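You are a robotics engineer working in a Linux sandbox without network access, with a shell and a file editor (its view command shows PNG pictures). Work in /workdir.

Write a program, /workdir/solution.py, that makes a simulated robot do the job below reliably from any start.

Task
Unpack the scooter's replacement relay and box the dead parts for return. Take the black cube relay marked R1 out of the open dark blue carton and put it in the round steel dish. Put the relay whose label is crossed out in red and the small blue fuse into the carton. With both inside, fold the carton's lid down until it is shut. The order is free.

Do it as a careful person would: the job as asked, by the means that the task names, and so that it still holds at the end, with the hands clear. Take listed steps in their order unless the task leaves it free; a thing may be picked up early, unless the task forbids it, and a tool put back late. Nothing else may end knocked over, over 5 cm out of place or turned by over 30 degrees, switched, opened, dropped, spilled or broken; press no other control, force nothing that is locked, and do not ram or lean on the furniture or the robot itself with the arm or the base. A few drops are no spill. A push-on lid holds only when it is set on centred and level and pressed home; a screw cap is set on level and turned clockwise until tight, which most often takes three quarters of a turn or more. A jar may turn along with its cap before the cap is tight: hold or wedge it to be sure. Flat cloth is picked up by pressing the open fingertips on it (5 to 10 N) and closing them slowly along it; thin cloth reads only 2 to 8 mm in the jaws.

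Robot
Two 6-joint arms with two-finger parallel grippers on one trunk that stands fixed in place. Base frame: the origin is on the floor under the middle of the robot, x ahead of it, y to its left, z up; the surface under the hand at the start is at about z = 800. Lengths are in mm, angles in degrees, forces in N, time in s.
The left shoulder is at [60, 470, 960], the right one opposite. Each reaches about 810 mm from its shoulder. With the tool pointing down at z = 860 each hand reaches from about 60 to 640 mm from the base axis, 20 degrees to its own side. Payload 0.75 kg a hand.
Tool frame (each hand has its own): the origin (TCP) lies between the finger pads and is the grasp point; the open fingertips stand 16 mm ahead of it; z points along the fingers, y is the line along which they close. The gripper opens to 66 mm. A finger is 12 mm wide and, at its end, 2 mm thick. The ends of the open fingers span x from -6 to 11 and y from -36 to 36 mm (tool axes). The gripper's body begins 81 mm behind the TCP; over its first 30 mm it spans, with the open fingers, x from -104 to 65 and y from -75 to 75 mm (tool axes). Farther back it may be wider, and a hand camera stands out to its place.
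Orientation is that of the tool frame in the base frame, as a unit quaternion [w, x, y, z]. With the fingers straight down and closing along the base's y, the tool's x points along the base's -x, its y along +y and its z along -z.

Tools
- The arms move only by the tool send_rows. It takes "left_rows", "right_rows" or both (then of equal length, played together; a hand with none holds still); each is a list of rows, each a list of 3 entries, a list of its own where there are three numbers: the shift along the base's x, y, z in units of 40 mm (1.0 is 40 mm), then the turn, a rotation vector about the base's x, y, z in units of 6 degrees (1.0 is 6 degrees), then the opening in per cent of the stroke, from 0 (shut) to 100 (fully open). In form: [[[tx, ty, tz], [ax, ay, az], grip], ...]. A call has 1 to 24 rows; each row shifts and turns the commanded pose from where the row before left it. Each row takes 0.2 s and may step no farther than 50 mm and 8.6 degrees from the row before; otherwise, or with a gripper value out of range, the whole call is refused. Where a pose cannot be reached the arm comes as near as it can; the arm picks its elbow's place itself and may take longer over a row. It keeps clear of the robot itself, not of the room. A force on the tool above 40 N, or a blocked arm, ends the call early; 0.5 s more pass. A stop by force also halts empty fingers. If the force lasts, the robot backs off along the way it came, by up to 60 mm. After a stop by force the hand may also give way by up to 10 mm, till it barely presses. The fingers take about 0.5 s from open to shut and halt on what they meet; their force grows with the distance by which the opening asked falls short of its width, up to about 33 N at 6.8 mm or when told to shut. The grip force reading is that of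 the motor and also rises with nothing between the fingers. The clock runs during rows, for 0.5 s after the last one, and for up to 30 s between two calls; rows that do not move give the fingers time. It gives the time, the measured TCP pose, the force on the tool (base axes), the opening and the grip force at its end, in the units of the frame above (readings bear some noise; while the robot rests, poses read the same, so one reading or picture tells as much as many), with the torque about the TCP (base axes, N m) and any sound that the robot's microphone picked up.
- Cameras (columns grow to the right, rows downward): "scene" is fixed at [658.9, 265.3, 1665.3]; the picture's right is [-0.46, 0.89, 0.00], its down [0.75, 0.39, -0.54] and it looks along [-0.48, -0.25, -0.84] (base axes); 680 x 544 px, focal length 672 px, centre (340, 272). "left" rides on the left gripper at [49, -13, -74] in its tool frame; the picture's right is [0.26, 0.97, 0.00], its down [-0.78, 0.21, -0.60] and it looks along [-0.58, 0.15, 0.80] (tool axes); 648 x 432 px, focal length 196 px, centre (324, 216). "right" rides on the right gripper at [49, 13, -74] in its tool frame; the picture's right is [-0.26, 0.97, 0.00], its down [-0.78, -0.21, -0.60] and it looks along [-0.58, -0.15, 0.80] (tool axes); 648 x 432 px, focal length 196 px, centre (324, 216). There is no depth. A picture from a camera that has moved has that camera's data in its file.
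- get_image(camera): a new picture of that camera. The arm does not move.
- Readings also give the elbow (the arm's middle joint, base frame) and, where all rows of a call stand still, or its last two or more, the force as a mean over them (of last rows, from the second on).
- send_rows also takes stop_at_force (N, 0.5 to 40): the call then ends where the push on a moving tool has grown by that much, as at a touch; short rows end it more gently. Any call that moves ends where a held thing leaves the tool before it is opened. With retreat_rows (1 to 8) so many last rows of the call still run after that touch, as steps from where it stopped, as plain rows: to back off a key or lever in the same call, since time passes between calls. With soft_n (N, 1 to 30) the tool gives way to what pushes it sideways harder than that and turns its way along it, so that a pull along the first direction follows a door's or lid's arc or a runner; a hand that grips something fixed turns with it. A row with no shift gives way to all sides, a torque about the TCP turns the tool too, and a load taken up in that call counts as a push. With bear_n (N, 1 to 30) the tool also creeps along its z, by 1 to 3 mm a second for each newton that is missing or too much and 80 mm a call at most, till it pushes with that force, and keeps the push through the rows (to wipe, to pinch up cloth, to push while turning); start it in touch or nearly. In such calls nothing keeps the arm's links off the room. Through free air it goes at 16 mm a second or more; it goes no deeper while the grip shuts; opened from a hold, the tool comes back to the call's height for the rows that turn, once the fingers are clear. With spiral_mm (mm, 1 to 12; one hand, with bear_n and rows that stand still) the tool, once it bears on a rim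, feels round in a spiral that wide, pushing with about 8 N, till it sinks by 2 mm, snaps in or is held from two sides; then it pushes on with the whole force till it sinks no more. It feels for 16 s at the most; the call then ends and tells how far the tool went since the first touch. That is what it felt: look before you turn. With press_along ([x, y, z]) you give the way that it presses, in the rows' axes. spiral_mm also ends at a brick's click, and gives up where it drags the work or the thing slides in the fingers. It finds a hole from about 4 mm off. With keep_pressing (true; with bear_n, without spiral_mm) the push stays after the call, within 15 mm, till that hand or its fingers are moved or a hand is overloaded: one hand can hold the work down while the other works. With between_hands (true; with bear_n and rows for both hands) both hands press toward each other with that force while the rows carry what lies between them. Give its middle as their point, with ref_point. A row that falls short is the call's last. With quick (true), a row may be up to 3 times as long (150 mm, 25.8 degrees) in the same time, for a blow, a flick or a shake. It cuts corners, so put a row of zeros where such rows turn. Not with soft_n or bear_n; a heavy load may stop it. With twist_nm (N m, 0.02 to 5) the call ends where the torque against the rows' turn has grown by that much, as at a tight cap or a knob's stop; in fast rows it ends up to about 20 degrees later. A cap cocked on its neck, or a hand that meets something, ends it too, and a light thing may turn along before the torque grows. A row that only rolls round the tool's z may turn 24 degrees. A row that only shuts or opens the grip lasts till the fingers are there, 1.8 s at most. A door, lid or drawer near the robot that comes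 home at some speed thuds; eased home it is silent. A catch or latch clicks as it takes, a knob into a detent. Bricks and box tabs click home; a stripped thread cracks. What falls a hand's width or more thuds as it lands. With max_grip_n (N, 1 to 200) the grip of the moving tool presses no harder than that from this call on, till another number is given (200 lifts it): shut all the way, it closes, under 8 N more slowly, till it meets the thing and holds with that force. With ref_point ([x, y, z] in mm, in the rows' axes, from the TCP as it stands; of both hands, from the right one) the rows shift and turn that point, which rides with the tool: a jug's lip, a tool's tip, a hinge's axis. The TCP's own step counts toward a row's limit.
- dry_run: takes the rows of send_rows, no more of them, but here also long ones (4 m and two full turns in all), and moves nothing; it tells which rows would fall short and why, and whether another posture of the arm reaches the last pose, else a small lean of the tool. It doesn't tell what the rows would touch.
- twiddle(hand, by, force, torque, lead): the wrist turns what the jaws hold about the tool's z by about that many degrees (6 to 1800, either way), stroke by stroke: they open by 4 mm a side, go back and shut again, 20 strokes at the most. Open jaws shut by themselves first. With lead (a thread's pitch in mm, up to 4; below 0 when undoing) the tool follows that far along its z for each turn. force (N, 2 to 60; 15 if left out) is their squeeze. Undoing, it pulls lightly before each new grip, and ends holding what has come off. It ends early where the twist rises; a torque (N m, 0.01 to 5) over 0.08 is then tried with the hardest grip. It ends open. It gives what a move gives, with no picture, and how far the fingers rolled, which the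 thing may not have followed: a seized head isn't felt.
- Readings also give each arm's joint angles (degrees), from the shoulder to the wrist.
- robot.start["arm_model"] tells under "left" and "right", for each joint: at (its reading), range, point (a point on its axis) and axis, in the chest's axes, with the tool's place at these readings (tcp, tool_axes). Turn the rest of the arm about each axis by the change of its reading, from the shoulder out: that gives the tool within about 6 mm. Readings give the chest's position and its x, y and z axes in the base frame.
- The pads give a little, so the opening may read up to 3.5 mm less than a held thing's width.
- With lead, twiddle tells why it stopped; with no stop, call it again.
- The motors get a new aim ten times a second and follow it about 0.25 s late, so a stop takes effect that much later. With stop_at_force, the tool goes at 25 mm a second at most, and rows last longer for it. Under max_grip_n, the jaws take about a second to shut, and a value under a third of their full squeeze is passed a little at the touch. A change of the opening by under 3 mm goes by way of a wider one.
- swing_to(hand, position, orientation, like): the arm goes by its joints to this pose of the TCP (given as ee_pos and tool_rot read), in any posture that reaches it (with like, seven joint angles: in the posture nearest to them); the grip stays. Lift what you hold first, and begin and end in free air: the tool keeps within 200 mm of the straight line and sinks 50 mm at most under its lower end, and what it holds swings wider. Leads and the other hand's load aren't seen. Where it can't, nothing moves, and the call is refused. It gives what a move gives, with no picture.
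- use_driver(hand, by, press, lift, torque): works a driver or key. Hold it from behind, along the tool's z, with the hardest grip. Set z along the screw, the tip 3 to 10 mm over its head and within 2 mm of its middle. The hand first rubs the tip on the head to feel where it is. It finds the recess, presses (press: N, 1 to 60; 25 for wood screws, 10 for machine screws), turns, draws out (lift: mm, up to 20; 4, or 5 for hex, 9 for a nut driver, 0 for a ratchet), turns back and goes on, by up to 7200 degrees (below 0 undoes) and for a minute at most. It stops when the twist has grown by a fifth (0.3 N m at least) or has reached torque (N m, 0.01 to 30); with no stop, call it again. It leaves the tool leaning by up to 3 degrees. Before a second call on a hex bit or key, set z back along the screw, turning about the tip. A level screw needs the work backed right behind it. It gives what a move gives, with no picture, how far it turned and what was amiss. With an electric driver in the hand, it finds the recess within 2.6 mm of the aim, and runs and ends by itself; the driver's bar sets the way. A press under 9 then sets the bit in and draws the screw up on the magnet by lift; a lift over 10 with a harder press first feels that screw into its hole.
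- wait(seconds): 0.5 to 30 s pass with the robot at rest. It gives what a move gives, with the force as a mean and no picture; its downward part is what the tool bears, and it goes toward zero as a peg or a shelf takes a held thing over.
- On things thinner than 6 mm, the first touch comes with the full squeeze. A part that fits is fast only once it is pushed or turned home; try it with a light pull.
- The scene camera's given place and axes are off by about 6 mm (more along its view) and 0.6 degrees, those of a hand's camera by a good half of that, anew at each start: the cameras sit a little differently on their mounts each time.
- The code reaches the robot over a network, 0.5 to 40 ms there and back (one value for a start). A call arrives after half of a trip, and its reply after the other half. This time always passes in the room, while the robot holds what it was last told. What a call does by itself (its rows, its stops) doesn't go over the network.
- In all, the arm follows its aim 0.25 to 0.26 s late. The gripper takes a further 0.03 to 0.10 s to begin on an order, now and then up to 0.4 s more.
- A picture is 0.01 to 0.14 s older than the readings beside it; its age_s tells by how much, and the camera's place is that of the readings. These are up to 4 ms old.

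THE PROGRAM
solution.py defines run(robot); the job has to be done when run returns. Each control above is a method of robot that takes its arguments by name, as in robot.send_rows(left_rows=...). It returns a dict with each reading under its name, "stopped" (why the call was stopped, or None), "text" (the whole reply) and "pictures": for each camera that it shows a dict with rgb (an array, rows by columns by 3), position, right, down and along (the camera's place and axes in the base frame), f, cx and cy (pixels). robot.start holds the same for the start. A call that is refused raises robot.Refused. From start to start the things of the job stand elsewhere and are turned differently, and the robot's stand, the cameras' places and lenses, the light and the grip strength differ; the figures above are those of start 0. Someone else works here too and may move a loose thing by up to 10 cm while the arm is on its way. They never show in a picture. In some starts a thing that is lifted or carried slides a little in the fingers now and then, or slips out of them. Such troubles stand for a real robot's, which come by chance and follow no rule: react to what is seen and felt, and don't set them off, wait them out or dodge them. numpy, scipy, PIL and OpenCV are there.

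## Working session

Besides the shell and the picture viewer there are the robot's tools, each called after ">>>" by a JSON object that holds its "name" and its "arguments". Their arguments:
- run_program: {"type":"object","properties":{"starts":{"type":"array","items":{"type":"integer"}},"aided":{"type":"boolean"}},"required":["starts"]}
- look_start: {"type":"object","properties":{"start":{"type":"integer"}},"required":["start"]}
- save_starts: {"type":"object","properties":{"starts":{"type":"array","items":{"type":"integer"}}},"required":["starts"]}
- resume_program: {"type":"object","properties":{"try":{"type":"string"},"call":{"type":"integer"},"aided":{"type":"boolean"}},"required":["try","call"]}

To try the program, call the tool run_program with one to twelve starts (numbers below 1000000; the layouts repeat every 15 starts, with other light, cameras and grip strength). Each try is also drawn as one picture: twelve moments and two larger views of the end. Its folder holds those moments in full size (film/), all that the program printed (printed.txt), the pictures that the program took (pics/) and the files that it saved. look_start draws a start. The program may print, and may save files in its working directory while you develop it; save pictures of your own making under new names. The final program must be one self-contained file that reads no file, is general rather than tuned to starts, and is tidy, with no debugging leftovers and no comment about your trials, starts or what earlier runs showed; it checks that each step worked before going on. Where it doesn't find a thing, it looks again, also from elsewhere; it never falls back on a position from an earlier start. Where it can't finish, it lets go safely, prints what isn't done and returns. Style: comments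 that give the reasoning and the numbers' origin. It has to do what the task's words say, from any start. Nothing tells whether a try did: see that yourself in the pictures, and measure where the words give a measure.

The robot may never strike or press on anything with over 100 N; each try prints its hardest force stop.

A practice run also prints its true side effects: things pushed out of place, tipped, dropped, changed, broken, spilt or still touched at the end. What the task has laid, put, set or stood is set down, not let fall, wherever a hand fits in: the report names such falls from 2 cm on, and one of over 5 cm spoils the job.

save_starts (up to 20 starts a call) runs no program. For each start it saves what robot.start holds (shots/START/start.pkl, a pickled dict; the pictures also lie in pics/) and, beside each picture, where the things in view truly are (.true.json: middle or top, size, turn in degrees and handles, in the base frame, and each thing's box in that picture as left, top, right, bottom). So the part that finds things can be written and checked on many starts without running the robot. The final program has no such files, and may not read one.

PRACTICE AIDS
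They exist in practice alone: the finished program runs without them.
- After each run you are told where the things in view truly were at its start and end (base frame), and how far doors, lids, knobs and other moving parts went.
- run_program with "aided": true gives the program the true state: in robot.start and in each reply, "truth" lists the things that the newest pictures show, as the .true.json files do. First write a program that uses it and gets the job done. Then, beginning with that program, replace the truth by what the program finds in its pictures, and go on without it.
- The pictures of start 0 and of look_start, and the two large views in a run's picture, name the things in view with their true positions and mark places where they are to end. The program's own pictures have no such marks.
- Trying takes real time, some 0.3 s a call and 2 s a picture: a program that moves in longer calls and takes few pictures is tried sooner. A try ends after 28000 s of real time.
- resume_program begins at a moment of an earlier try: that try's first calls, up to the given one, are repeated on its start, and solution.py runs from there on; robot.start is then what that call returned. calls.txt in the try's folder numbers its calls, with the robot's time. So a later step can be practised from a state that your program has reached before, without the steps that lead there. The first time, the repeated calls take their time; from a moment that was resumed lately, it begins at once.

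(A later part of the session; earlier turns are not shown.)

```bash
cd /workdir && cat src/b_vision.py
```

```text
# ---------------------------------------------------------------------------------- pictures

class View:
    """A picture with its camera.  Colours are taken relative to the bench's wood, which is in
    every picture; that takes out the camera's brightness and colour cast."""

    def __init__(self, picture):
        self.given_place = np.array(picture["position"], float)
        self.given_axes = Rotation.from_matrix(
            np.c_[picture["right"], picture["down"], picture["along"]]).as_matrix()
        self.place, self.axes = self.given_place, self.given_axes
        self.f = picture["f"]
        self.centre = np.array([picture["cx"], picture["cy"]]) - 0.5
        # The 6 grey levels keep the grain of dark parts out of the colour ratios.
        log = np.log(cv2.GaussianBlur(np.asarray(picture["rgb"], np.float32), (0, 0), 0.6) + 6)
        r, g, b = log.transpose(2, 0, 1)
        brown = ((r - b > 0.12) & (r - g > 0.02) & (r - g < 0.45) & (g - b > 0.04)
                 & (g > np.log(70)) & (r < np.log(252)))   # neither in deep shade nor overexposed
        log -= np.median(log[brown], 0) if brown.sum() > 500 else np.log([200, 170, 145])
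        # light: 0 on wood, under -1 on the carton and the fingers.
        # blue: 0 on wood, 0.4 on grey or black, 0.6 to 1 on the carton, over 1 on the fuse.
        self.light, self.blue = log.mean(2), log[..., 2] - log[..., 0]
        self.rgb = np.exp(log)
        self.wood = (ramp(np.abs(self.blue), 0.28, 0.18) * ramp(self.light, -1.2, -0.9)
                     * ramp(np.abs(log[..., 0] - log[..., 1]), 0.14, 0.08))
        self.card = ramp(self.blue, 0.52, 0.68) * ramp(self.light, -0.4, -0.7)
        # In the shade the carton's walls are too dark to have a colour, and the lid may gleam.
        shade = ramp(self.light, -1.0, -1.3) * ramp(self.blue, 0.25, 0.35)
        self.maybe_card = np.max([self.card, shade, ramp(self.blue, 0.7, 0.85)], 0)

    def correct(self, error):
        """Apply a fixed camera's error: a turn and a shift."""
        self.axes, self.place = rot(error[:3]) @ self.given_axes, self.given_place + error[3:]

    def project(self, points):
        q = (points - self.place) @ self.axes
        return q[..., :2] / np.maximum(q[..., 2:], 1e-3) * self.f + self.centre

    def rays(self, pixels):
        flat = (pixels - self.centre) / self.f
        return np.concatenate([flat, np.ones_like(flat[..., :1])], -1) @ self.axes.T

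    def on_level(self, pixels, z):
        """Where the pixels' rays meet the level plane at height z."""
        rays = self.rays(pixels)
        return self.place + rays * (z - self.place[2]) / np.minimum(rays[..., 2:], -1e-3)

    def shows(self, pixels, margin=2):
        return np.all((pixels > margin) & (pixels < 2 * self.centre - margin), -1)

    def grain(self, point):
        """The size of a pixel at that point, in mm."""
        return np.maximum((point - self.place) @ self.axes[:, 2], 30.0) / self.f

    def normals(self, points, directions):
        """The points' pixels, and there the unit vectors across the lines through them."""
        pixels = self.project(points)
        along = unit(self.project(points + directions) - pixels)
        return pixels, np.c_[along[:, 1], -along[:, 0]]

    def find_edges(self, pixels, normals, inside, reach):
        """Search up to `reach` pixels along each normal for the step from a dark thing, where the
        map `inside` is 1, out to something bright.  Gives which were found, and where."""
        steps = span(reach + 4, 0.5)
        line = pixels[:, None] + normals[:, None] * steps[:, None]
        light, inner = sample(self.light, line), sample(inside, line)
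        outer = ramp(light, -1.0, -0.7) * ramp(sample(self.blue, line), 0.6, 0.4)
        # The two sides are judged 3 and 4 px from the step, beyond the blur; the slope over 2 px.
        slope = np.exp(light[:, 10:-6]) - np.exp(light[:, 6:-10])
        steps = steps[8:-8]
        score = (np.minimum(inner[:, :-16], inner[:, 2:-14]) * np.minimum(outer[:, 16:], outer[:, 14:-2])
                 * slope * np.exp(-0.5 * (steps / reach) ** 2))
        rows, best = np.arange(len(pixels)), score[:, 1:-1].argmax(1) + 1
        a, b, c = (slope[rows, best + k] for k in (-1, 0, 1))
        peak = steps[best] + 0.5 * np.clip(0.5 * (a - c) / np.minimum(a - 2 * b + c, -1e-6), -1, 1)
        return score[rows, best] > 0.08, pixels + normals * peak[:, None]


class HandView(View):
    """A hand camera's picture, with the arm's readings at that moment."""

    def __init__(self, picture, reading):
        super().__init__(picture)
        self.reading = reading
        self.maybe_card = self.card   # the fingers are as dark as the shaded walls
        self.correct(np.zeros(12))

    def correct(self, error):
        """Apply an arm's error: six joint offsets, then the camera's turn and shift on the hand."""
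        r = self.reading
        self.tcp, self.tool = r.corrected(error)
        self.axes = self.tool @ rot(error[6:9]) @ r.tool.T @ self.given_axes
        self.place = self.tcp + self.tool @ (r.tool.T @ (self.given_place - r.tcp) + error[9:])

    def finger_edges(self):
        points, directions = finger_outline(round(self.reading.width))
        return self.tcp + points @ self.tool.T, directions @ self.tool.T


def sample(image, pixels):
    """The image's values at the pixels, 0 outside it."""
    if image.ndim == 3:
        return np.stack([sample(image[..., k], pixels) for k in range(image.shape[2])], -1)
    return map_coordinates(image, [pixels[..., 1], pixels[..., 0]], order=1)


@functools.lru_cache(None)
def finger_outline(width):
    """Points on the edges of the fingers that the hand's camera sees against the bench, and their
    directions (tool frame): the back edge, the tip and the outer front edge.  The corners were
    triangulated from hand pictures at several openings."""
    points, directions = [], []
    for a, b, n in (((-25.5, 6.7, -50), (-1.6, 0.1, 16.5), 16), ((-1.6, 0.1, 16.5), (7.9, 0.1, 16.5), 5),
                    ((7.9, 3.2, 16.5), (19.7, 26.6, -40), 16)):
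        line = np.linspace(a, b, n + 2)[1:-1] + (0, width / 2, 0)
        for side in (1, -1):
            points.append(line * (1, side, 1))
            directions.append(np.tile(unit(np.subtract(b, a)) * (side, 1, side), (n, 1)))
    return np.concatenate(points), np.concatenate(directions)


# ---------------------------------------------------------------------------------- the carton

def carton_outline(view, carton, slack=2 * CARTON_WALL):
    """Which of the carton's edge points lie on its outline in this view; their pixels, the outward
    normals, and the margin (`slack` in px) within which the outline has nothing else beside it."""
    points, directions = carton.edges()
    pixels, normals = view.normals(points, directions)
    margin = np.maximum(slack / view.grain(points), 4)[:, None]   # 4 px are beyond the blur
    covered = lambda off: np.any([box.hit_by(view.place, view.rays(pixels + off * normals))
                                  for box in carton.outside()], 0)
    ahead, lid = covered(0.3), carton.lid_box()
    # Seen edge-on, the lid is a sliver whose two sides can't be told apart.
    sliver = (lid.distance(points) < 0.1) & (np.abs(unit(points - view.place) @ lid.axes[:, 2]) < 0.15)
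    index = np.flatnonzero((ahead != covered(-0.3)) & (ahead == covered(margin)) & (ahead != covered(-margin))
                           & view.shows(pixels, 5) & ~sliver)
    return index, pixels[index], np.where(ahead[:, None], -normals, normals)[index], margin[index]


def match_carton(view, carton, reach):
    """Pairs the carton's outline with edges in the picture: indices, normals and found pixels."""
    index, pixels, normals, _ = carton_outline(view, carton)
    found, targets = view.find_edges(pixels, normals, view.maybe_card, reach)
    return index[found], normals[found], targets[found]


def match_fingers(view, reach):
    pixels, normals = view.normals(*view.finger_edges())
    found, targets = view.find_edges(pixels, normals, (view.light < -0.8) * (1 - view.card), reach)
    return np.flatnonzero(found), normals[found], targets[found]


def edge_errors(view, points, match):
    index, normals, targets = match
    return ((view.project(points[index]) - targets) * normals).sum(1)


def carton_support(view, carton, slack=2 * CARTON_WALL):
    """How many outline points speak for this place of the carton, and how many against it: wood
    inside the outline or card outside it.  Hidden ones count for neither."""
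    _, pixels, normals, margin = carton_outline(view, carton, slack)
    inner, outer = pixels - margin * normals, pixels + margin * normals
    against = (sample(view.wood, inner) > 0.5) | (sample(view.card, outer) > 0.8)
    bright = (sample(view.light, outer) > -0.8) | (sample(view.wood, outer) > 0.5)
    support = (sample(view.maybe_card, inner) > 0.5) & bright & ~against
    return int(support.sum()), int(against.sum())


def carton_merit(views, carton):
    return sum(np.subtract(*carton_support(view, carton)) for view in views)


def carton_fits(views, carton, least=0, slack=2 * CARTON_WALL):
    """Do at least so many points speak for it, and in no view more than a few strays against it?"""
    counts = np.array([carton_support(view, carton, slack) for view in views])
    return counts[:, 0].sum() >= least and bool(np.all(counts[:, 1] <= 6 + 0.15 * counts[:, 0]))


def soften(errors, reach):
    """Edge errors under Cauchy's loss, so that stray edges count for little."""
    scale = max(reach / 6, 0.7)
    return np.sign(errors) * scale * np.sqrt(np.log1p((errors / scale) ** 2))


def guess_carton(views, lid):
    """Search the bench for the place at which the carton's edges all fall on dark blue.  Of the
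    best few, the one wins whose outline is best borne out."""
    points = Carton(0, 0, 0, lid).edges(18)[0]
    points[:, :2] *= 0.95   # a little inside the outline, so that a coarse step still scores
    maps = [cv2.GaussianBlur((view.card + view.maybe_card) / 2 - view.wood, (0, 0), 2) for view in views]

    def ranked(poses):
        laid = lay_out(points, poses)
        return poses[np.argsort(-sum(sample(m, view.project(laid)).sum(1) for m, view in zip(maps, views)))]

    poses, guesses = ranked(grid(np.arange(240, 580, 12), span(300, 12), span(40, 10))), []
    for _ in range(4):
        guesses.append(Carton(*ranked(poses[0] + grid(span(12, 4), span(12, 4), span(6, 3)))[0], lid))
        poses = poses[np.linalg.norm(poses - poses[0], axis=1) > 25]
    # The cameras may not be calibrated yet, so each view fits the guess by itself.
    return max(guesses, key=lambda guess: sum(carton_merit([view], fit_carton([view], guess, (16, 6)))
                                              for view in views))


def fit_carton(views, carton, reaches=(16, 8, 4, 3)):
    """Refine the carton's place in views whose cameras are known."""
    start = np.array(carton[:3])
    for reach in reaches:
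        matches = [match_carton(view, carton, reach) for view in views]

        def errors(x):
            points = Carton(*x, carton.lid).edges()[0]
            edges = np.concatenate([edge_errors(view, points, m) for view, m in zip(views, matches)])
            return np.r_[soften(edges, reach), (x - start) / (10, 10, 4)]

        carton = Carton(*least_squares(errors, carton[:3]).x, carton.lid)
    return carton


def fit_lid(views, carton):
    """The carton with the lid's angle that is best borne out."""
    return max((carton._replace(lid=angle) for angle in np.arange(0.0, 150, 5)),
               key=lambda guess: carton_merit(views, guess))


def calibrate(scene, views, carton, scene_error=None):
    """Fit the carton's place, the scene camera's error and one arm's error to the outlines of the
    carton and the fingers.  Gives the three, and leaves the views corrected.  A scene error that is
    known already is kept, so that both arms get the same coordinates."""
    # How far each may be off: the carton's guess; the scene camera (0.6 degrees, 6 mm); the joints
    # (the wrist's most); the hand camera (a good half of the scene camera's).
    spread = np.r_[30, 30, 8, 10, [0.6] * 3, [6] * 3, 1, 1, 1.5, 3, 3, 4, [0.35] * 3, [4] * 3]
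    x = start = np.r_[carton, np.zeros(18)]
    if scene_error is not None:
        start[4:10], spread[4:10] = scene_error, spread[4:10] / 100

    def apply(x):
        scene.correct(x[4:10])
        for view in views:
            view.correct(x[10:])
        return Carton(*x[:4])

    for reach in (36, 28, 16, 8, 4, 3):   # 6 degrees of error are some 30 px
        carton = apply(x)
        outlines = [match_carton(view, carton, reach) for view in [scene] + views]
        fingers = [match_fingers(view, min(reach, 16)) for view in views]

        def errors(x):
            points = apply(x).edges()[0]
            edges = ([edge_errors(view, points, m) for view, m in zip([scene] + views, outlines)]
                     + [edge_errors(view, view.finger_edges()[0], m) for view, m in zip(views, fingers)])
            return np.r_[soften(np.concatenate(edges), reach), 2 * (x - start) / spread]

        x = least_squares(errors, x, x_scale=spread, max_nfev=12).x
    return apply(x), x[4:10], x[10:]


# ---------------------------------------------------------------------------------- the dish

def find_dish(view, area):
    """The foot of the steel dish's middle, or None: a grey disc of the rim's size with wood round
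    it.  Part of it may be hidden or outside the picture, but none of it may be wood."""
    steel = ramp(np.abs(view.blue - 0.4), 0.26, 0.16) * ramp(view.light, -1.3, -0.9)
    turn = np.radians(np.arange(0, 360, 10))
    ring = lambda r: np.c_[r * np.cos(turn), r * np.sin(turn), np.full(len(turn), TABLE + DISH_HEIGHT)]

    def best(places, slack):
        look = lambda image, r: sample(image, view.project(ring(r) + places[:, None] * (1, 1, 0)))
        rim = look(steel, DISH_RADIUS - slack) * look(view.wood, DISH_RADIUS + slack) * look(steel, 38)
        score = rim.mean(1) - look(view.wood, DISH_RADIUS - slack).mean(1) - 2 * look(view.wood, 25).mean(1)
        return places[score.argmax()], score.max()

    place, score = best(grid(*(np.arange(*ends, 6) for ends in area), [TABLE]), 7)
    place, _ = best(place + grid(span(9, 1.5), span(9, 1.5), [0]), 2.5)
    return place if score > 0.33 else None


# ---------------------------------------------------------------------------------- the fuse

def find_fuse(view, area, floor_at):
    """The best bright blue patch of the fuse's size that lies alone, or None.  The blue wire is too
    long, and the blue parts of the tester and the battery don't lie on wood or card."""
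    strength = (view.rgb[..., 2] - view.rgb[..., 0]) * ramp(view.blue, 0.65, 0.85)
    count, labels, stats, middles = cv2.connectedComponentsWithStats((strength > 0.42).astype(np.uint8))
    found = []
    for k in np.flatnonzero(stats[1:, cv2.CC_STAT_AREA] >= 12) + 1:
        floor = floor_at(view.on_level(middles[k], TABLE))
        rows, columns = np.nonzero(labels == k)
        # Half of the patch's full strength marks its true border, however blurred it is.
        core = strength[rows, columns] > 0.5 * np.percentile(strength[rows, columns], 90)
        pixels = np.c_[columns, rows][core].astype(float)
        points = view.on_level(pixels, floor + FUSE_SIZE[2] / 2)
        middle = points.mean(0)
        if not (view.shows(pixels).all() and all(low < c < high for c, (low, high) in zip(middle, area))):
            continue
        spread, axes = np.linalg.eigh(np.cov(points[:, :2].T))
        short, long = np.sqrt(12 * np.maximum(spread, 1e-6))   # a strip of length l has variance l^2 / 12
        turn = np.radians(np.arange(0, 360, 15))
        around = view.project(middle + 24 * np.c_[np.cos(turn), np.sin(turn), 0 * turn])
        alone = sample(view.wood if floor == TABLE else view.light < -0.5, around).mean()
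        # Seen aslant, its sides add up to 4 mm to the top's outline.
        misfit = np.hypot((long - FUSE_SIZE[0] - 1.5) / 6, (short - FUSE_SIZE[1] - 1.5) / 5.5)
        score = np.exp(-misfit ** 2) * ramp(alone, 0.15, 0.5)
        if score > 0.35:
            yaw = np.degrees(np.arctan2(axes[1, 0], axes[0, 0]))   # its x runs along the short side
            found.append(Thing(FUSE, np.r_[middle[:2], floor], yaw, "flat", score))
    return max(found, key=lambda thing: thing.score, default=None)


# ---------------------------------------------------------------------------------- the relays

@functools.lru_cache(None)
def label(name, face):
    """The print on a relay's top or side, at 4 px a mm round the face's middle, as two channels:
    white ink and red ink.  The boxes (left, top, right, bottom in mm) were measured in pictures."""
    ink = np.zeros((176, 176, 2), np.float32)
    pixel = lambda *mm: tuple(int(round(88 + 4 * v)) for v in mm)

    def write(text, box, weight):
        sheet = np.zeros((100, 400), np.uint8)
        cv2.putText(sheet, text, (20, 75), cv2.FONT_HERSHEY_SIMPLEX, 2, 255, weight)
        x, y, w, h = cv2.boundingRect(sheet)
        left, top, right, bottom = pixel(*box)
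        ink[top:bottom, left:right, 0] = cv2.resize(
            sheet[y:y + h, x:x + w], (right - left, bottom - top), interpolation=cv2.INTER_AREA) / 255

    def cross(top, bottom, weight):
        for side in (-1, 1):
            cv2.line(ink, pixel(10.2 * side, top), pixel(-10.2 * side, bottom), (0.15, 0.9), weight)

    number = "R1" if name == NEW_RELAY else "R3"
    if face == "top":
        write("RELAY", (-10.3, -11.6, 10.3, -7.1), 9)
        write("12V 40A", (-10.3, -4.4, 10.3, -0.6), 6)
        write(number, (-5.2, 7.1, 5.2, 13.1), 10)
        cv2.rectangle(ink, pixel(-9.4, 1.7), pixel(-2.0, 5.3), (0.8, 0), 2)
        cv2.polylines(ink, [np.array([pixel(0, 5.3), pixel(3, 5.3), pixel(8, 1.3)])], False, (0.8, 0), 2)
        if name == DEAD_RELAY:
            cross(-12.5, 6.0, 10)
    else:   # reads upright when the pins point up
        write(number, (-8.2, -7.4, 8.2, 3.1), 10)
        write("12V 40A", (-9.8, 6.9, 9.8, 10.4), 5)
        if name == DEAD_RELAY:
            cross(4.2, 10.6, 8)
    return ink


def blurred_label(name, face, blur):
    return cv2.GaussianBlur(label(name, face), (0, 0), 4 * blur)


# The body's attitude for each way of resting; a lying relay's pins point along its own -x.
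POSTURES = {"upright": np.eye(3), "lying": rot([0, 90, 0])}


def relay_height(posture):
    """Height of the body's upper face over the support."""
    return 2 * RELAY_HALF[2] + RELAY_PINS if posture == "upright" else RELAY_HALF[:2].sum()


def relay_faces(posture, floor):
    """The faces of a relay at the origin: which print each bears, its middle, and the print's right
    and down.  On a lying relay the top's print may be turned any of four ways; it is left out."""
    turn, (x, y, z) = POSTURES[posture], np.eye(3)
    middle = UP * (floor + relay_height(posture) - RELAY_HALF[2])
    faces = [("side", normal, np.cross(normal, z), z) for normal in (x, y, -x, -y)]
    faces += [("top" if posture == "upright" else None, z, x, -y), (None, -z, x, y)]
    return [(face, middle + turn @ (normal * RELAY_HALF), turn @ right, turn @ down)
            for face, normal, right, down in faces]


def ink_of(view, blur):
    """The picture as white ink and red ink; grey has 0.85 of the wood's ratio of red to green."""
    red, green = view.rgb[..., 0] / 0.85, view.rgb[..., 1]
    return cv2.GaussianBlur(np.dstack([green, red - green]), (0, 0), max(blur, 0.3))


def fit_relay(view, name, posture, pose, floor):
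    """Move a relay's pose (x, y, yaw) till its labels agree best with the picture.  The score is
    their correlation, each face weighted by the area that it shows."""
    grain = view.grain(np.r_[pose[:2], floor + 30])
    spots = grid(span(12.8, 1.6), span(12.8, 1.6))
    shown = []
    for face, middle, right, down in relay_faces(posture, floor):
        here, outside = lay_out(np.array([middle, middle + np.cross(down, right)]), pose[None])[0]
        area = (outside - here) @ unit(view.place - here)
        if area > 0.25:
            shown.append((face, area ** 2, middle + spots[:, :1] * right + spots[:, 1:] * down))
    # Glare lays a ramp of brightness over a face: only what is left beyond a plane is compared.
    plane = np.linalg.qr(np.c_[spots, np.ones(len(spots))])[0]
    detail = lambda values: values - plane @ (plane.T @ values)
    for step, blur in ((2.0, 1.4), (1.0, 1.0), (0.4, 0.6)):
        ink = ink_of(view, blur / grain)
        poses = pose + grid(span(2 * step, step), span(2 * step, step), span(6 * step, 3 * step))
        score, weights = np.zeros(len(poses)), 0.0
        for face, weight, points in shown:
            if face:
                seen = detail(sample(ink, view.project(lay_out(points, poses))))
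                drawn = detail(sample(blurred_label(name, face, np.hypot(blur, 0.9 * grain)), 87.5 + 4 * spots))
                # The added 0.02 of contrast keeps mere grain from correlating.
                size = np.sqrt(((seen ** 2).sum((1, 2)) + len(spots) * 0.02 ** 2) * (drawn ** 2).sum())
                score, weights = score + weight * (seen * drawn).sum((1, 2)) / size, weights + weight
        pose = poses[score.argmax()]
    faces = [view.project(lay_out(points, pose[None])[0]) for _, _, points in shown]
    # The two labels are much alike but for the cross: the red ink comes to over 0.25 of the white
    # where there is one, and to under 0.1 elsewhere.  Blurred, the cross may look like wood.
    white, red = np.percentile(sample(ink, np.concatenate(faces)), 96, axis=0)
    wood = max(sample(view.wood, pixels).mean() for pixels in faces)
    right_kind = (red > 0.17 * white) == (name == DEAD_RELAY)
    solid = posture == "upright" or wood < (0.7 if name == DEAD_RELAY else 0.2)
    return Thing(name, np.r_[pose[:2], floor], pose[2], posture, score.max() / max(weights, 0.3) * right_kind * solid)


def spot_relay(view, name, posture, area):
    """The few poses (x, y, yaw) at which such a relay is most likely.  The picture is laid flat at
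    the height of its upper face and searched for that face's print at every turn."""
    xs, ys = (np.arange(*ends, 1.5) for ends in area)
    spots = grid(span(15, 1.5), span(15, 1.5))
    disc = (np.hypot(*spots.T) < 14.3).astype(np.float32).reshape(21, 21)
    sweep = lambda image, kernel: cv2.filter2D(image, -1, kernel, borderType=cv2.BORDER_REPLICATE)
    grain = 1.2 * (view.place[2] - TABLE - 35) / view.f   # mm a pixel, for a view a little aslant
    face, middle, right, down = max(relay_faces(posture, TABLE + 2), key=lambda face: face[1][2])
    pixels = view.project(grid(xs, ys, middle[2:])).reshape(len(xs), len(ys), 2)
    flat = sample(ink_of(view, 1.2 / grain), pixels)
    spread = (sweep(flat ** 2, disc) - sweep(flat, disc) ** 2 / disc.sum()).sum(2)
    spread = np.sqrt(np.maximum(spread, 0) + disc.sum() * 0.03 ** 2)
    upper = blurred_label(name, face, np.hypot(1.2, 0.9 * grain))
    yaws, scores = np.arange(0, 360, 15), []
    for yaw in yaws:
        axes = rot(yaw * UP) @ np.c_[right, down]
        drawn = sample(upper, 87.5 + 4 * spots @ axes[:2]).reshape(21, 21, 2)
        drawn = (drawn - drawn[disc > 0].mean(0)) * disc[..., None]
        scores.append(sum(sweep(flat[..., k], drawn[..., k]) for k in (0, 1)) / np.linalg.norm(drawn))
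    bare = ramp(sweep(sample(view.wood, pixels), disc) / disc.sum(), 0.55, 0.3)   # a label has no wood in it
    score, turn = np.max(scores, 0) / spread * bare * view.shows(pixels), np.argmax(scores, 0)
    for _ in range(4):
        i, j = np.unravel_index(score.argmax(), score.shape)
        if score[i, j] > 0.45:
            yield np.array([xs[i], ys[j], yaws[turn[i, j]]])
        score[max(i - 6, 0):i + 7, max(j - 6, 0):j + 7] = 0


def find_relay(view, name, area, floor_at, may_lie):
    """The relay with this one's label, or None.  The side of an upright relay may pass for the upper
    face of one that lies, so upright comes first; other print on the bench scores up to 0.79."""
    for posture, least in (("upright", 0.74), ("lying", 0.81))[:1 + may_lie]:
        found = [fit_relay(view, name, posture, pose, floor_at(pose)) for pose in spot_relay(view, name, posture, area)]
        best = max(found, key=lambda thing: thing.score, default=None)
        if best and best.score > least:
            return best
    return None
```

```bash
cd /workdir && cat src/c_arm.py src/d_plan.py
```

```text
# ---------------------------------------------------------------------------------- the arms

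class Setback(Exception):
    """A step did not work; the job goes on by looking at how things stand."""


# What a hand holds: where its foot is in the tool frame, and the grasp that took it.
Held = namedtuple("Held", "name foot grasp")


def attitude(heading, lean=0.0, side=0.0):
    """The tool pointing down with its x toward `heading`; the fingers then lean toward that
    heading by `lean` and to the left of it by `side`."""
    return rot(heading * UP) @ rot([side, -lean, 0]) @ np.diag([1.0, -1.0, -1.0])


class Reading:
    """What a reply tells about one arm."""

    def __init__(self, reply, side, model):
        w, x, y, z = reply[side + "_tool_rot"]
        self.tcp = np.array(reply[side + "_ee_pos"], float)
        self.tool = Rotation.from_quat([x, y, z, w]).as_matrix()
        self.width = float(reply[side + "_gripper_width"])
        self.lift = float(reply[side + "_force"][2])
        # Each joint's axis, and how far a degree about it moves the tool (joint 2 is a dummy).
        turn, shift, axes, points = np.eye(3), np.array(reply["chest position"], float), [], []
        for j in (0, 1, 3, 4, 5, 6):
            axes.append(turn @ model["axis"][j])
            points.append(turn @ model["point"][j] + shift)
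            step = rot(axes[-1] * (reply[side + "_joint angles"][j] - model["at"][j]))
            turn, shift = step @ turn, step @ (shift - points[-1]) + points[-1]
        self.joint_axes = np.array(axes)
        self.joint_levers = np.radians(np.cross(axes, self.tcp - np.array(points)))
        self.shoulder = points[1]

    def corrected(self, error):
        """The tool's true place and attitude, given the joints' offsets."""
        return self.tcp + error[:6] @ self.joint_levers, rot(error[:6] @ self.joint_axes) @ self.tool


class Arm:
    """One arm, moved in calibrated coordinates.  Its joints stick, by up to 20 mm at the tool, so
    every move is made from the measured pose and repeated until it has arrived."""

    def __init__(self, robot, side):
        self.robot, self.side, self.sign = robot, side, 1 if side == "left" else -1
        self.model = robot.start["arm_model"][side]
        self.reading = Reading(robot.start, side, self.model)
        self.error, self.calibrated = np.zeros(12), False
        self.opening = self.reading.width
        self.held = None

    @property
    def tcp(self):
        return self.reading.corrected(self.error)[0]

    @property
    def tool(self):
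        return self.reading.corrected(self.error)[1]

    def is_at(self, tcp, tool, within):
        return np.linalg.norm(tcp - self.tcp) < within and np.linalg.norm(rotvec(tool @ self.tool.T)) < 20

    def posture(self, tcp, tool):
        """For a pose, or many: the wrist's distance from the shoulder, its pitch and roll, and the
        arm's bearing.  The lengths are those of robot.start["arm_model"]."""
        upper, fore, hand = 306.0, 300.0, 200.0
        x, y, z = np.moveaxis(tool, -1, 0)
        way = tcp - hand * z - self.reading.shoulder
        reach, bearing = np.linalg.norm(way, axis=-1), np.arctan2(way[..., 1], way[..., 0])
        slope = np.arcsin(way[..., 2] / reach) - np.arccos(
            np.clip((reach ** 2 + fore ** 2 - upper ** 2) / (2 * fore * reach), -1, 1))
        forearm = np.stack([np.cos(slope) * np.cos(bearing), np.cos(slope) * np.sin(bearing), np.sin(slope)], -1)
        hinge = np.cross(forearm, z)
        return (reach, *np.degrees([np.arccos((forearm * z).sum(-1)),
                                    np.arctan2((hinge * x).sum(-1), (hinge * y).sum(-1)), bearing]))

    def at_ease(self, tcp, turn, lean):
        """A pose near this place that is well within the arm's reach and the wrist's range: its
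        heading is `turn` outward of the arm's bearing, at which the wrist's roll has its stop."""
        way = unit((tcp - self.reading.shoulder) * (1, 1, 0))
        tool = attitude(np.degrees(np.arctan2(way[1], way[0])) + self.sign * turn, lean)
        return tcp - way * max(self.posture(tcp, tool)[0] - 560, 0), tool

    def tilt_and_heading(self, tcp, tool):
        """An attitude as a tilt from the vertical and a heading.  The heading is counted on through
        the wrist's range, so that blending two of them never crosses the roll's stop."""
        axis = np.cross(-UP, tool[:, 2])
        tilt = unit(axis) * np.degrees(np.arctan2(np.linalg.norm(axis), -tool[2, 2]))
        x = rot(-tilt) @ tool[:, 0]
        _, _, roll, bearing = self.posture(tcp, tool)
        near = bearing - 180 - roll
        return np.r_[tilt, near + wrap(np.degrees(np.arctan2(x[1], x[0])) - near)]

    def path(self, start, end, step=30.0):
        """Poses from one pose to another, at most `step` and 8 degrees apart (a row may turn 8.6)."""
        a, b = self.tilt_and_heading(*start), self.tilt_and_heading(*end)
        turn = np.linalg.norm((b - a)[:3]) + abs(b - a)[3]
        n = int(np.ceil(max(np.linalg.norm(end[0] - start[0]) / step, turn / 8, 1)))
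        return [(tcp, rot(angles[:3]) @ attitude(angles[3]))
                for tcp, angles in zip(np.linspace(start[0], end[0], n + 1), np.linspace(a, b, n + 1))]

    def send(self, steps):
        """Play steps of (shift, turn); a force stop or a lost part is a setback."""
        rows = [[list(map(float, shift / 40)), list(map(float, turn / 6)),
                 float(np.clip(100 * self.opening / STROKE, 0, 100))] for shift, turn in steps]
        for first in range(0, len(rows), 24):
            reply = self.robot.send_rows(**{self.side + "_rows": rows[first:first + 24]})
            self.reading = Reading(reply, self.side, self.model)
            # A fuse that turns in the jaws is still 5 mm thick, less 1 mm for the pads.
            if self.held and self.reading.width < 2.5:
                name, self.held = self.held.name, None
                raise Setback(f"the {name} slipped out of the fingers")
            if reply["stopped"]:
                raise Setback(f"the {self.side} arm {reply['stopped']}")

    def shift(self, way):
        self.send([(np.asarray(way, float), np.zeros(3))])

    def jaws(self, opening):
        self.opening = opening
        self.shift((0, 0, 0))

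    def move(self, tcp, tool, within=6.0, step=30.0):
        """Go to a pose in a straight line; `within` None makes one attempt only."""
        for _ in range(6):
            poses = self.path((self.tcp, self.tool), (tcp, tool), step)
            self.send([(q - p, rotvec(b @ a.T)) for (p, a), (q, b) in zip(poses, poses[1:])])
            miss = np.linalg.norm(tcp - self.tcp)
            if within is None or miss < within:
                return
        if miss > within + 10:
            raise Setback(f"the {self.side} arm does not get there")

    def rise(self, z):
        """Straight up: the first 20 mm only reverse the joints' friction, so no other motion may
        be mixed in till the hand has come up."""
        for _ in range(5):
            if self.tcp[2] > z - 5:
                return
            n = int((z - self.tcp[2]) / 20) + 1
            self.send([(UP * (z + 5 - self.tcp[2]) / n, np.zeros(3))] * n)

    def lower(self, tcp, tool, beyond=0.0, fine=True):
        """Go down to a pose, and on by `beyond`, in steps that shrink to 2.5 mm.  Stops at a touch,
        takes the push off again, and tells whether there was one.

        Friction alone reads about 6 N, and the hand stalls for a while when a joint reverses.  So a
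        touch is this: the hand stays behind its steps, and the force has grown over that of sliding
        by 3.5 N; by twice that where no touch is expected yet."""
        sliding, behind = 8.0, 0.0
        for _ in range(60):
            height = self.tcp[2]
            if height < tcp[2] - beyond + (1.2 if fine else 3):
                break
            left = height - tcp[2]
            step = np.clip(0.35 * left, 2.5, 10) if fine else np.clip(left, 4, 12)
            # Sideways errors are taken out on the way, but not where that could drag the thing.
            steer = 0.6 if (left > 8 or not fine) and behind < 2 else 0.0
            self.send([(np.r_[steer * (tcp - self.tcp)[:2], -step],
                        steer * np.clip(rotvec(tool @ self.tool.T), -4, 4))])
            sunk = height - self.tcp[2]
            behind = max(behind + step - sunk, 0.0)
            if behind > 3 and sunk < 0.7 * step and self.reading.lift > sliding + (7 if left > 5 else 3.5):
                self.shift(UP * (behind + 7))   # 7 mm more stay within the friction: it doesn't lift
                return True
            if sunk > 0.7 * step:
                sliding, behind = max(self.reading.lift, 6.0), 0.0
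        return False

    def picture(self):
        view = HandView(self.robot.get_image(camera=self.side)["pictures"][self.side], self.reading)
        view.correct(self.error)
        return view


# ---------------------------------------------------------------------------------- planning

# How a hand takes a thing or sets it down: the pose, and what speaks against it.
Plan = namedtuple("Plan", "cost tcp tool lean")


@functools.lru_cache(None)
def hand_points(opening):
    """Points on the hand's outside (tool frame), measured in pictures of it."""
    points = []
    for z in np.arange(TIP[2], -81, -6.0):   # the fingers grow wider and thicker up to z = -55
        back, front, thick = (np.interp(z, (-55, TIP[2]), ends) for ends in ((-27, -2), (31, 8), (32, 3)))
        points.append(grid(np.linspace(back, front, 4),
                           np.outer((-1, 1), opening / 2 + np.linspace(0, thick, 3)).ravel(), [z]))
    for low, high in (((-32, -75, -111), (32, 75, -81)),     # the rail
                      ((-110, -28, -150), (-32, 28, -81)),   # the mount behind it
                      ((32, -25, -95), (65, 25, -72)),       # the camera
                      ((-40, -40, -235), (40, 40, -111))):   # the wrist
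        box = Box.between(low, high)
        points.append(np.r_[box.edges(10)[0], grid(*zip(low, high))])
    return np.concatenate(points)


def clearance(tcps, tool, opening, obstacles, held_foot=None):
    """The least distance from the hand, and from what it holds, to the obstacles."""
    points = hand_points(round(opening)) @ tool.T
    if held_foot is not None:
        points = np.r_[points, tool @ held_foot + grid(span(12, 6), span(12, 6), (2, 20))]
    points = (points + np.reshape(tcps, (-1, 1, 3))).reshape(-1, 3)
    return min(box.distance(points).min() for box in obstacles)


def hover(tcp):
    return tcp * (1, 1, 0) + UP * TRAVEL_HEIGHT


def strain(arm, tcp, tool, limit):
    """What the arm has against these poses; infinite where it can't take them.  It is straight at
    606 mm and sticks ever harder on the way there, which counts from `limit` on.  The wrist's stops
    are at 126 and 175 degrees, less what the calibration adds."""
    reach, pitch, roll, _ = arm.posture(tcp, tool)
    turn = np.abs(roll - arm.posture(arm.tcp, arm.tool)[2])
    return np.where((reach < 592) & (pitch < 118) & (np.abs(roll) < 166),
                    (np.maximum(reach - limit, 0) / 20) ** 2 + turn / 240, np.inf)


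def best_plans(arm, plans, opening, obstacles, held_foot=None, spare=0.0):
    """Adds to each plan's cost the arm's strain and any lack of room on the way down.  Gives the
    best one and those within `spare` of it, in order."""
    costs, tcps, tools, _ = map(np.array, zip(*plans))
    costs = costs + strain(arm, tcps, tools, 530) + strain(arm, hover(tcps), tools, 560)
    good, least = [], 100.0
    for k in np.argsort(costs):
        if costs[k] > least + spare:
            break
        room = clearance(np.linspace(tcps[k], hover(tcps[k]), 4), tools[k], opening, obstacles, held_foot)
        if room > 2:
            good.append(plans[k]._replace(cost=costs[k] + (max(20 - room, 0) / 4) ** 2))
            least = min(least, good[-1].cost)
    return sorted((plan for plan in good if plan.cost <= least + spare), key=lambda plan: plan.cost)


def grasps(arm, thing, obstacles):
    """The good ways to take a thing from above.  The hand leans only about the line along which it
    closes, so the pads stay flat on the thing."""
    if thing.name == FUSE:   # with the fingertips on the support; over the blades only for lack of room
        leans, easy, point, pad, crosswise = span(20, 5), 8, thing.foot, TIP, 15
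    else:   # with the fingertips 20 mm down the body; never over the pins of one that lies
        leans, easy, point, pad = span(25, 5), 15, thing.foot + UP * (thing.height - 12), TIP - 8 * UP
        crosswise = np.inf if thing.posture == "lying" else 0
    plans = []
    for turn, lean in itertools.product((0, 90, 180, 270), leans):
        tool = attitude(thing.yaw + turn, lean)
        plans.append(Plan((lean / easy) ** 2 + (crosswise if turn % 180 else 0), point - tool @ pad, tool, lean))
    return best_plans(arm, plans, OPENING[thing.name], obstacles, spare=12)


def placing(arm, name, lean, held_foot, spots, obstacles):
    """The best way to set a held thing down on one of the spots, or None.  With the lean that it
    was taken with, it stands as it stood; the flat fuse may be 10 degrees off that."""
    plans = []
    for heading, extra in itertools.product(range(-180, 180, 15), (0, 10) if name == FUSE else (0,)):
        tool = attitude(heading, lean + extra)
        plans += [Plan(extra / 10, spot - tool @ held_foot, tool, lean) for spot in spots]
    return next(iter(best_plans(arm, plans, OPENING[name], obstacles, held_foot)), None)


def transfer(arm, thing, spots, obstacles):
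    """The grasp that is best together with the placing that it allows, or None."""
    ends, best = {}, None
    for grasp in grasps(arm, thing, obstacles):
        if best and grasp.cost >= best.cost:
            break
        if grasp.lean not in ends:
            ends[grasp.lean] = placing(arm, thing.name, grasp.lean, (thing.foot - grasp.tcp) @ grasp.tool,
                                       spots, obstacles)
        if ends[grasp.lean] and (not best or grasp.cost + ends[grasp.lean].cost < best.cost):
            best = grasp._replace(cost=grasp.cost + ends[grasp.lean].cost)
    return best


def route(arm, end, carton):
    """Poses that lead to `end`: straight if there is room, else round the front of the lid."""
    start = (arm.tcp, arm.tool)
    room = lambda pose: clearance(*pose, arm.reading.width, carton.walls(), arm.held.foot if arm.held else None)
    enough = min(30, room(start) - 3, room(end) - 3)
    stops = [np.r_[carton.at(x, y, 0)[:2], max(start[0][2], end[0][2])]
             for x, y in ((-50, arm.sign * 220), (-70, arm.sign * 60), (130, arm.sign * 260))]
    routes = [[end]] + [[(stop, tool), end] for stop in stops for tool in (end[1], start[1])]
    routes += [[(a, start[1]), (b, end[1]), end] for a, b in itertools.product(stops, repeat=2)]
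    rooms = []
    for poses in routes:
        rooms.append(min(room(pose) for a, b in zip([start] + poses, poses) for pose in arm.path(a, b, 12)))
        if rooms[-1] >= enough:
            break
    if max(rooms) < min(enough, 5):
        raise Setback(f"there is no free way for the {arm.side} hand")
    return routes[int(np.argmax(rooms))]
```

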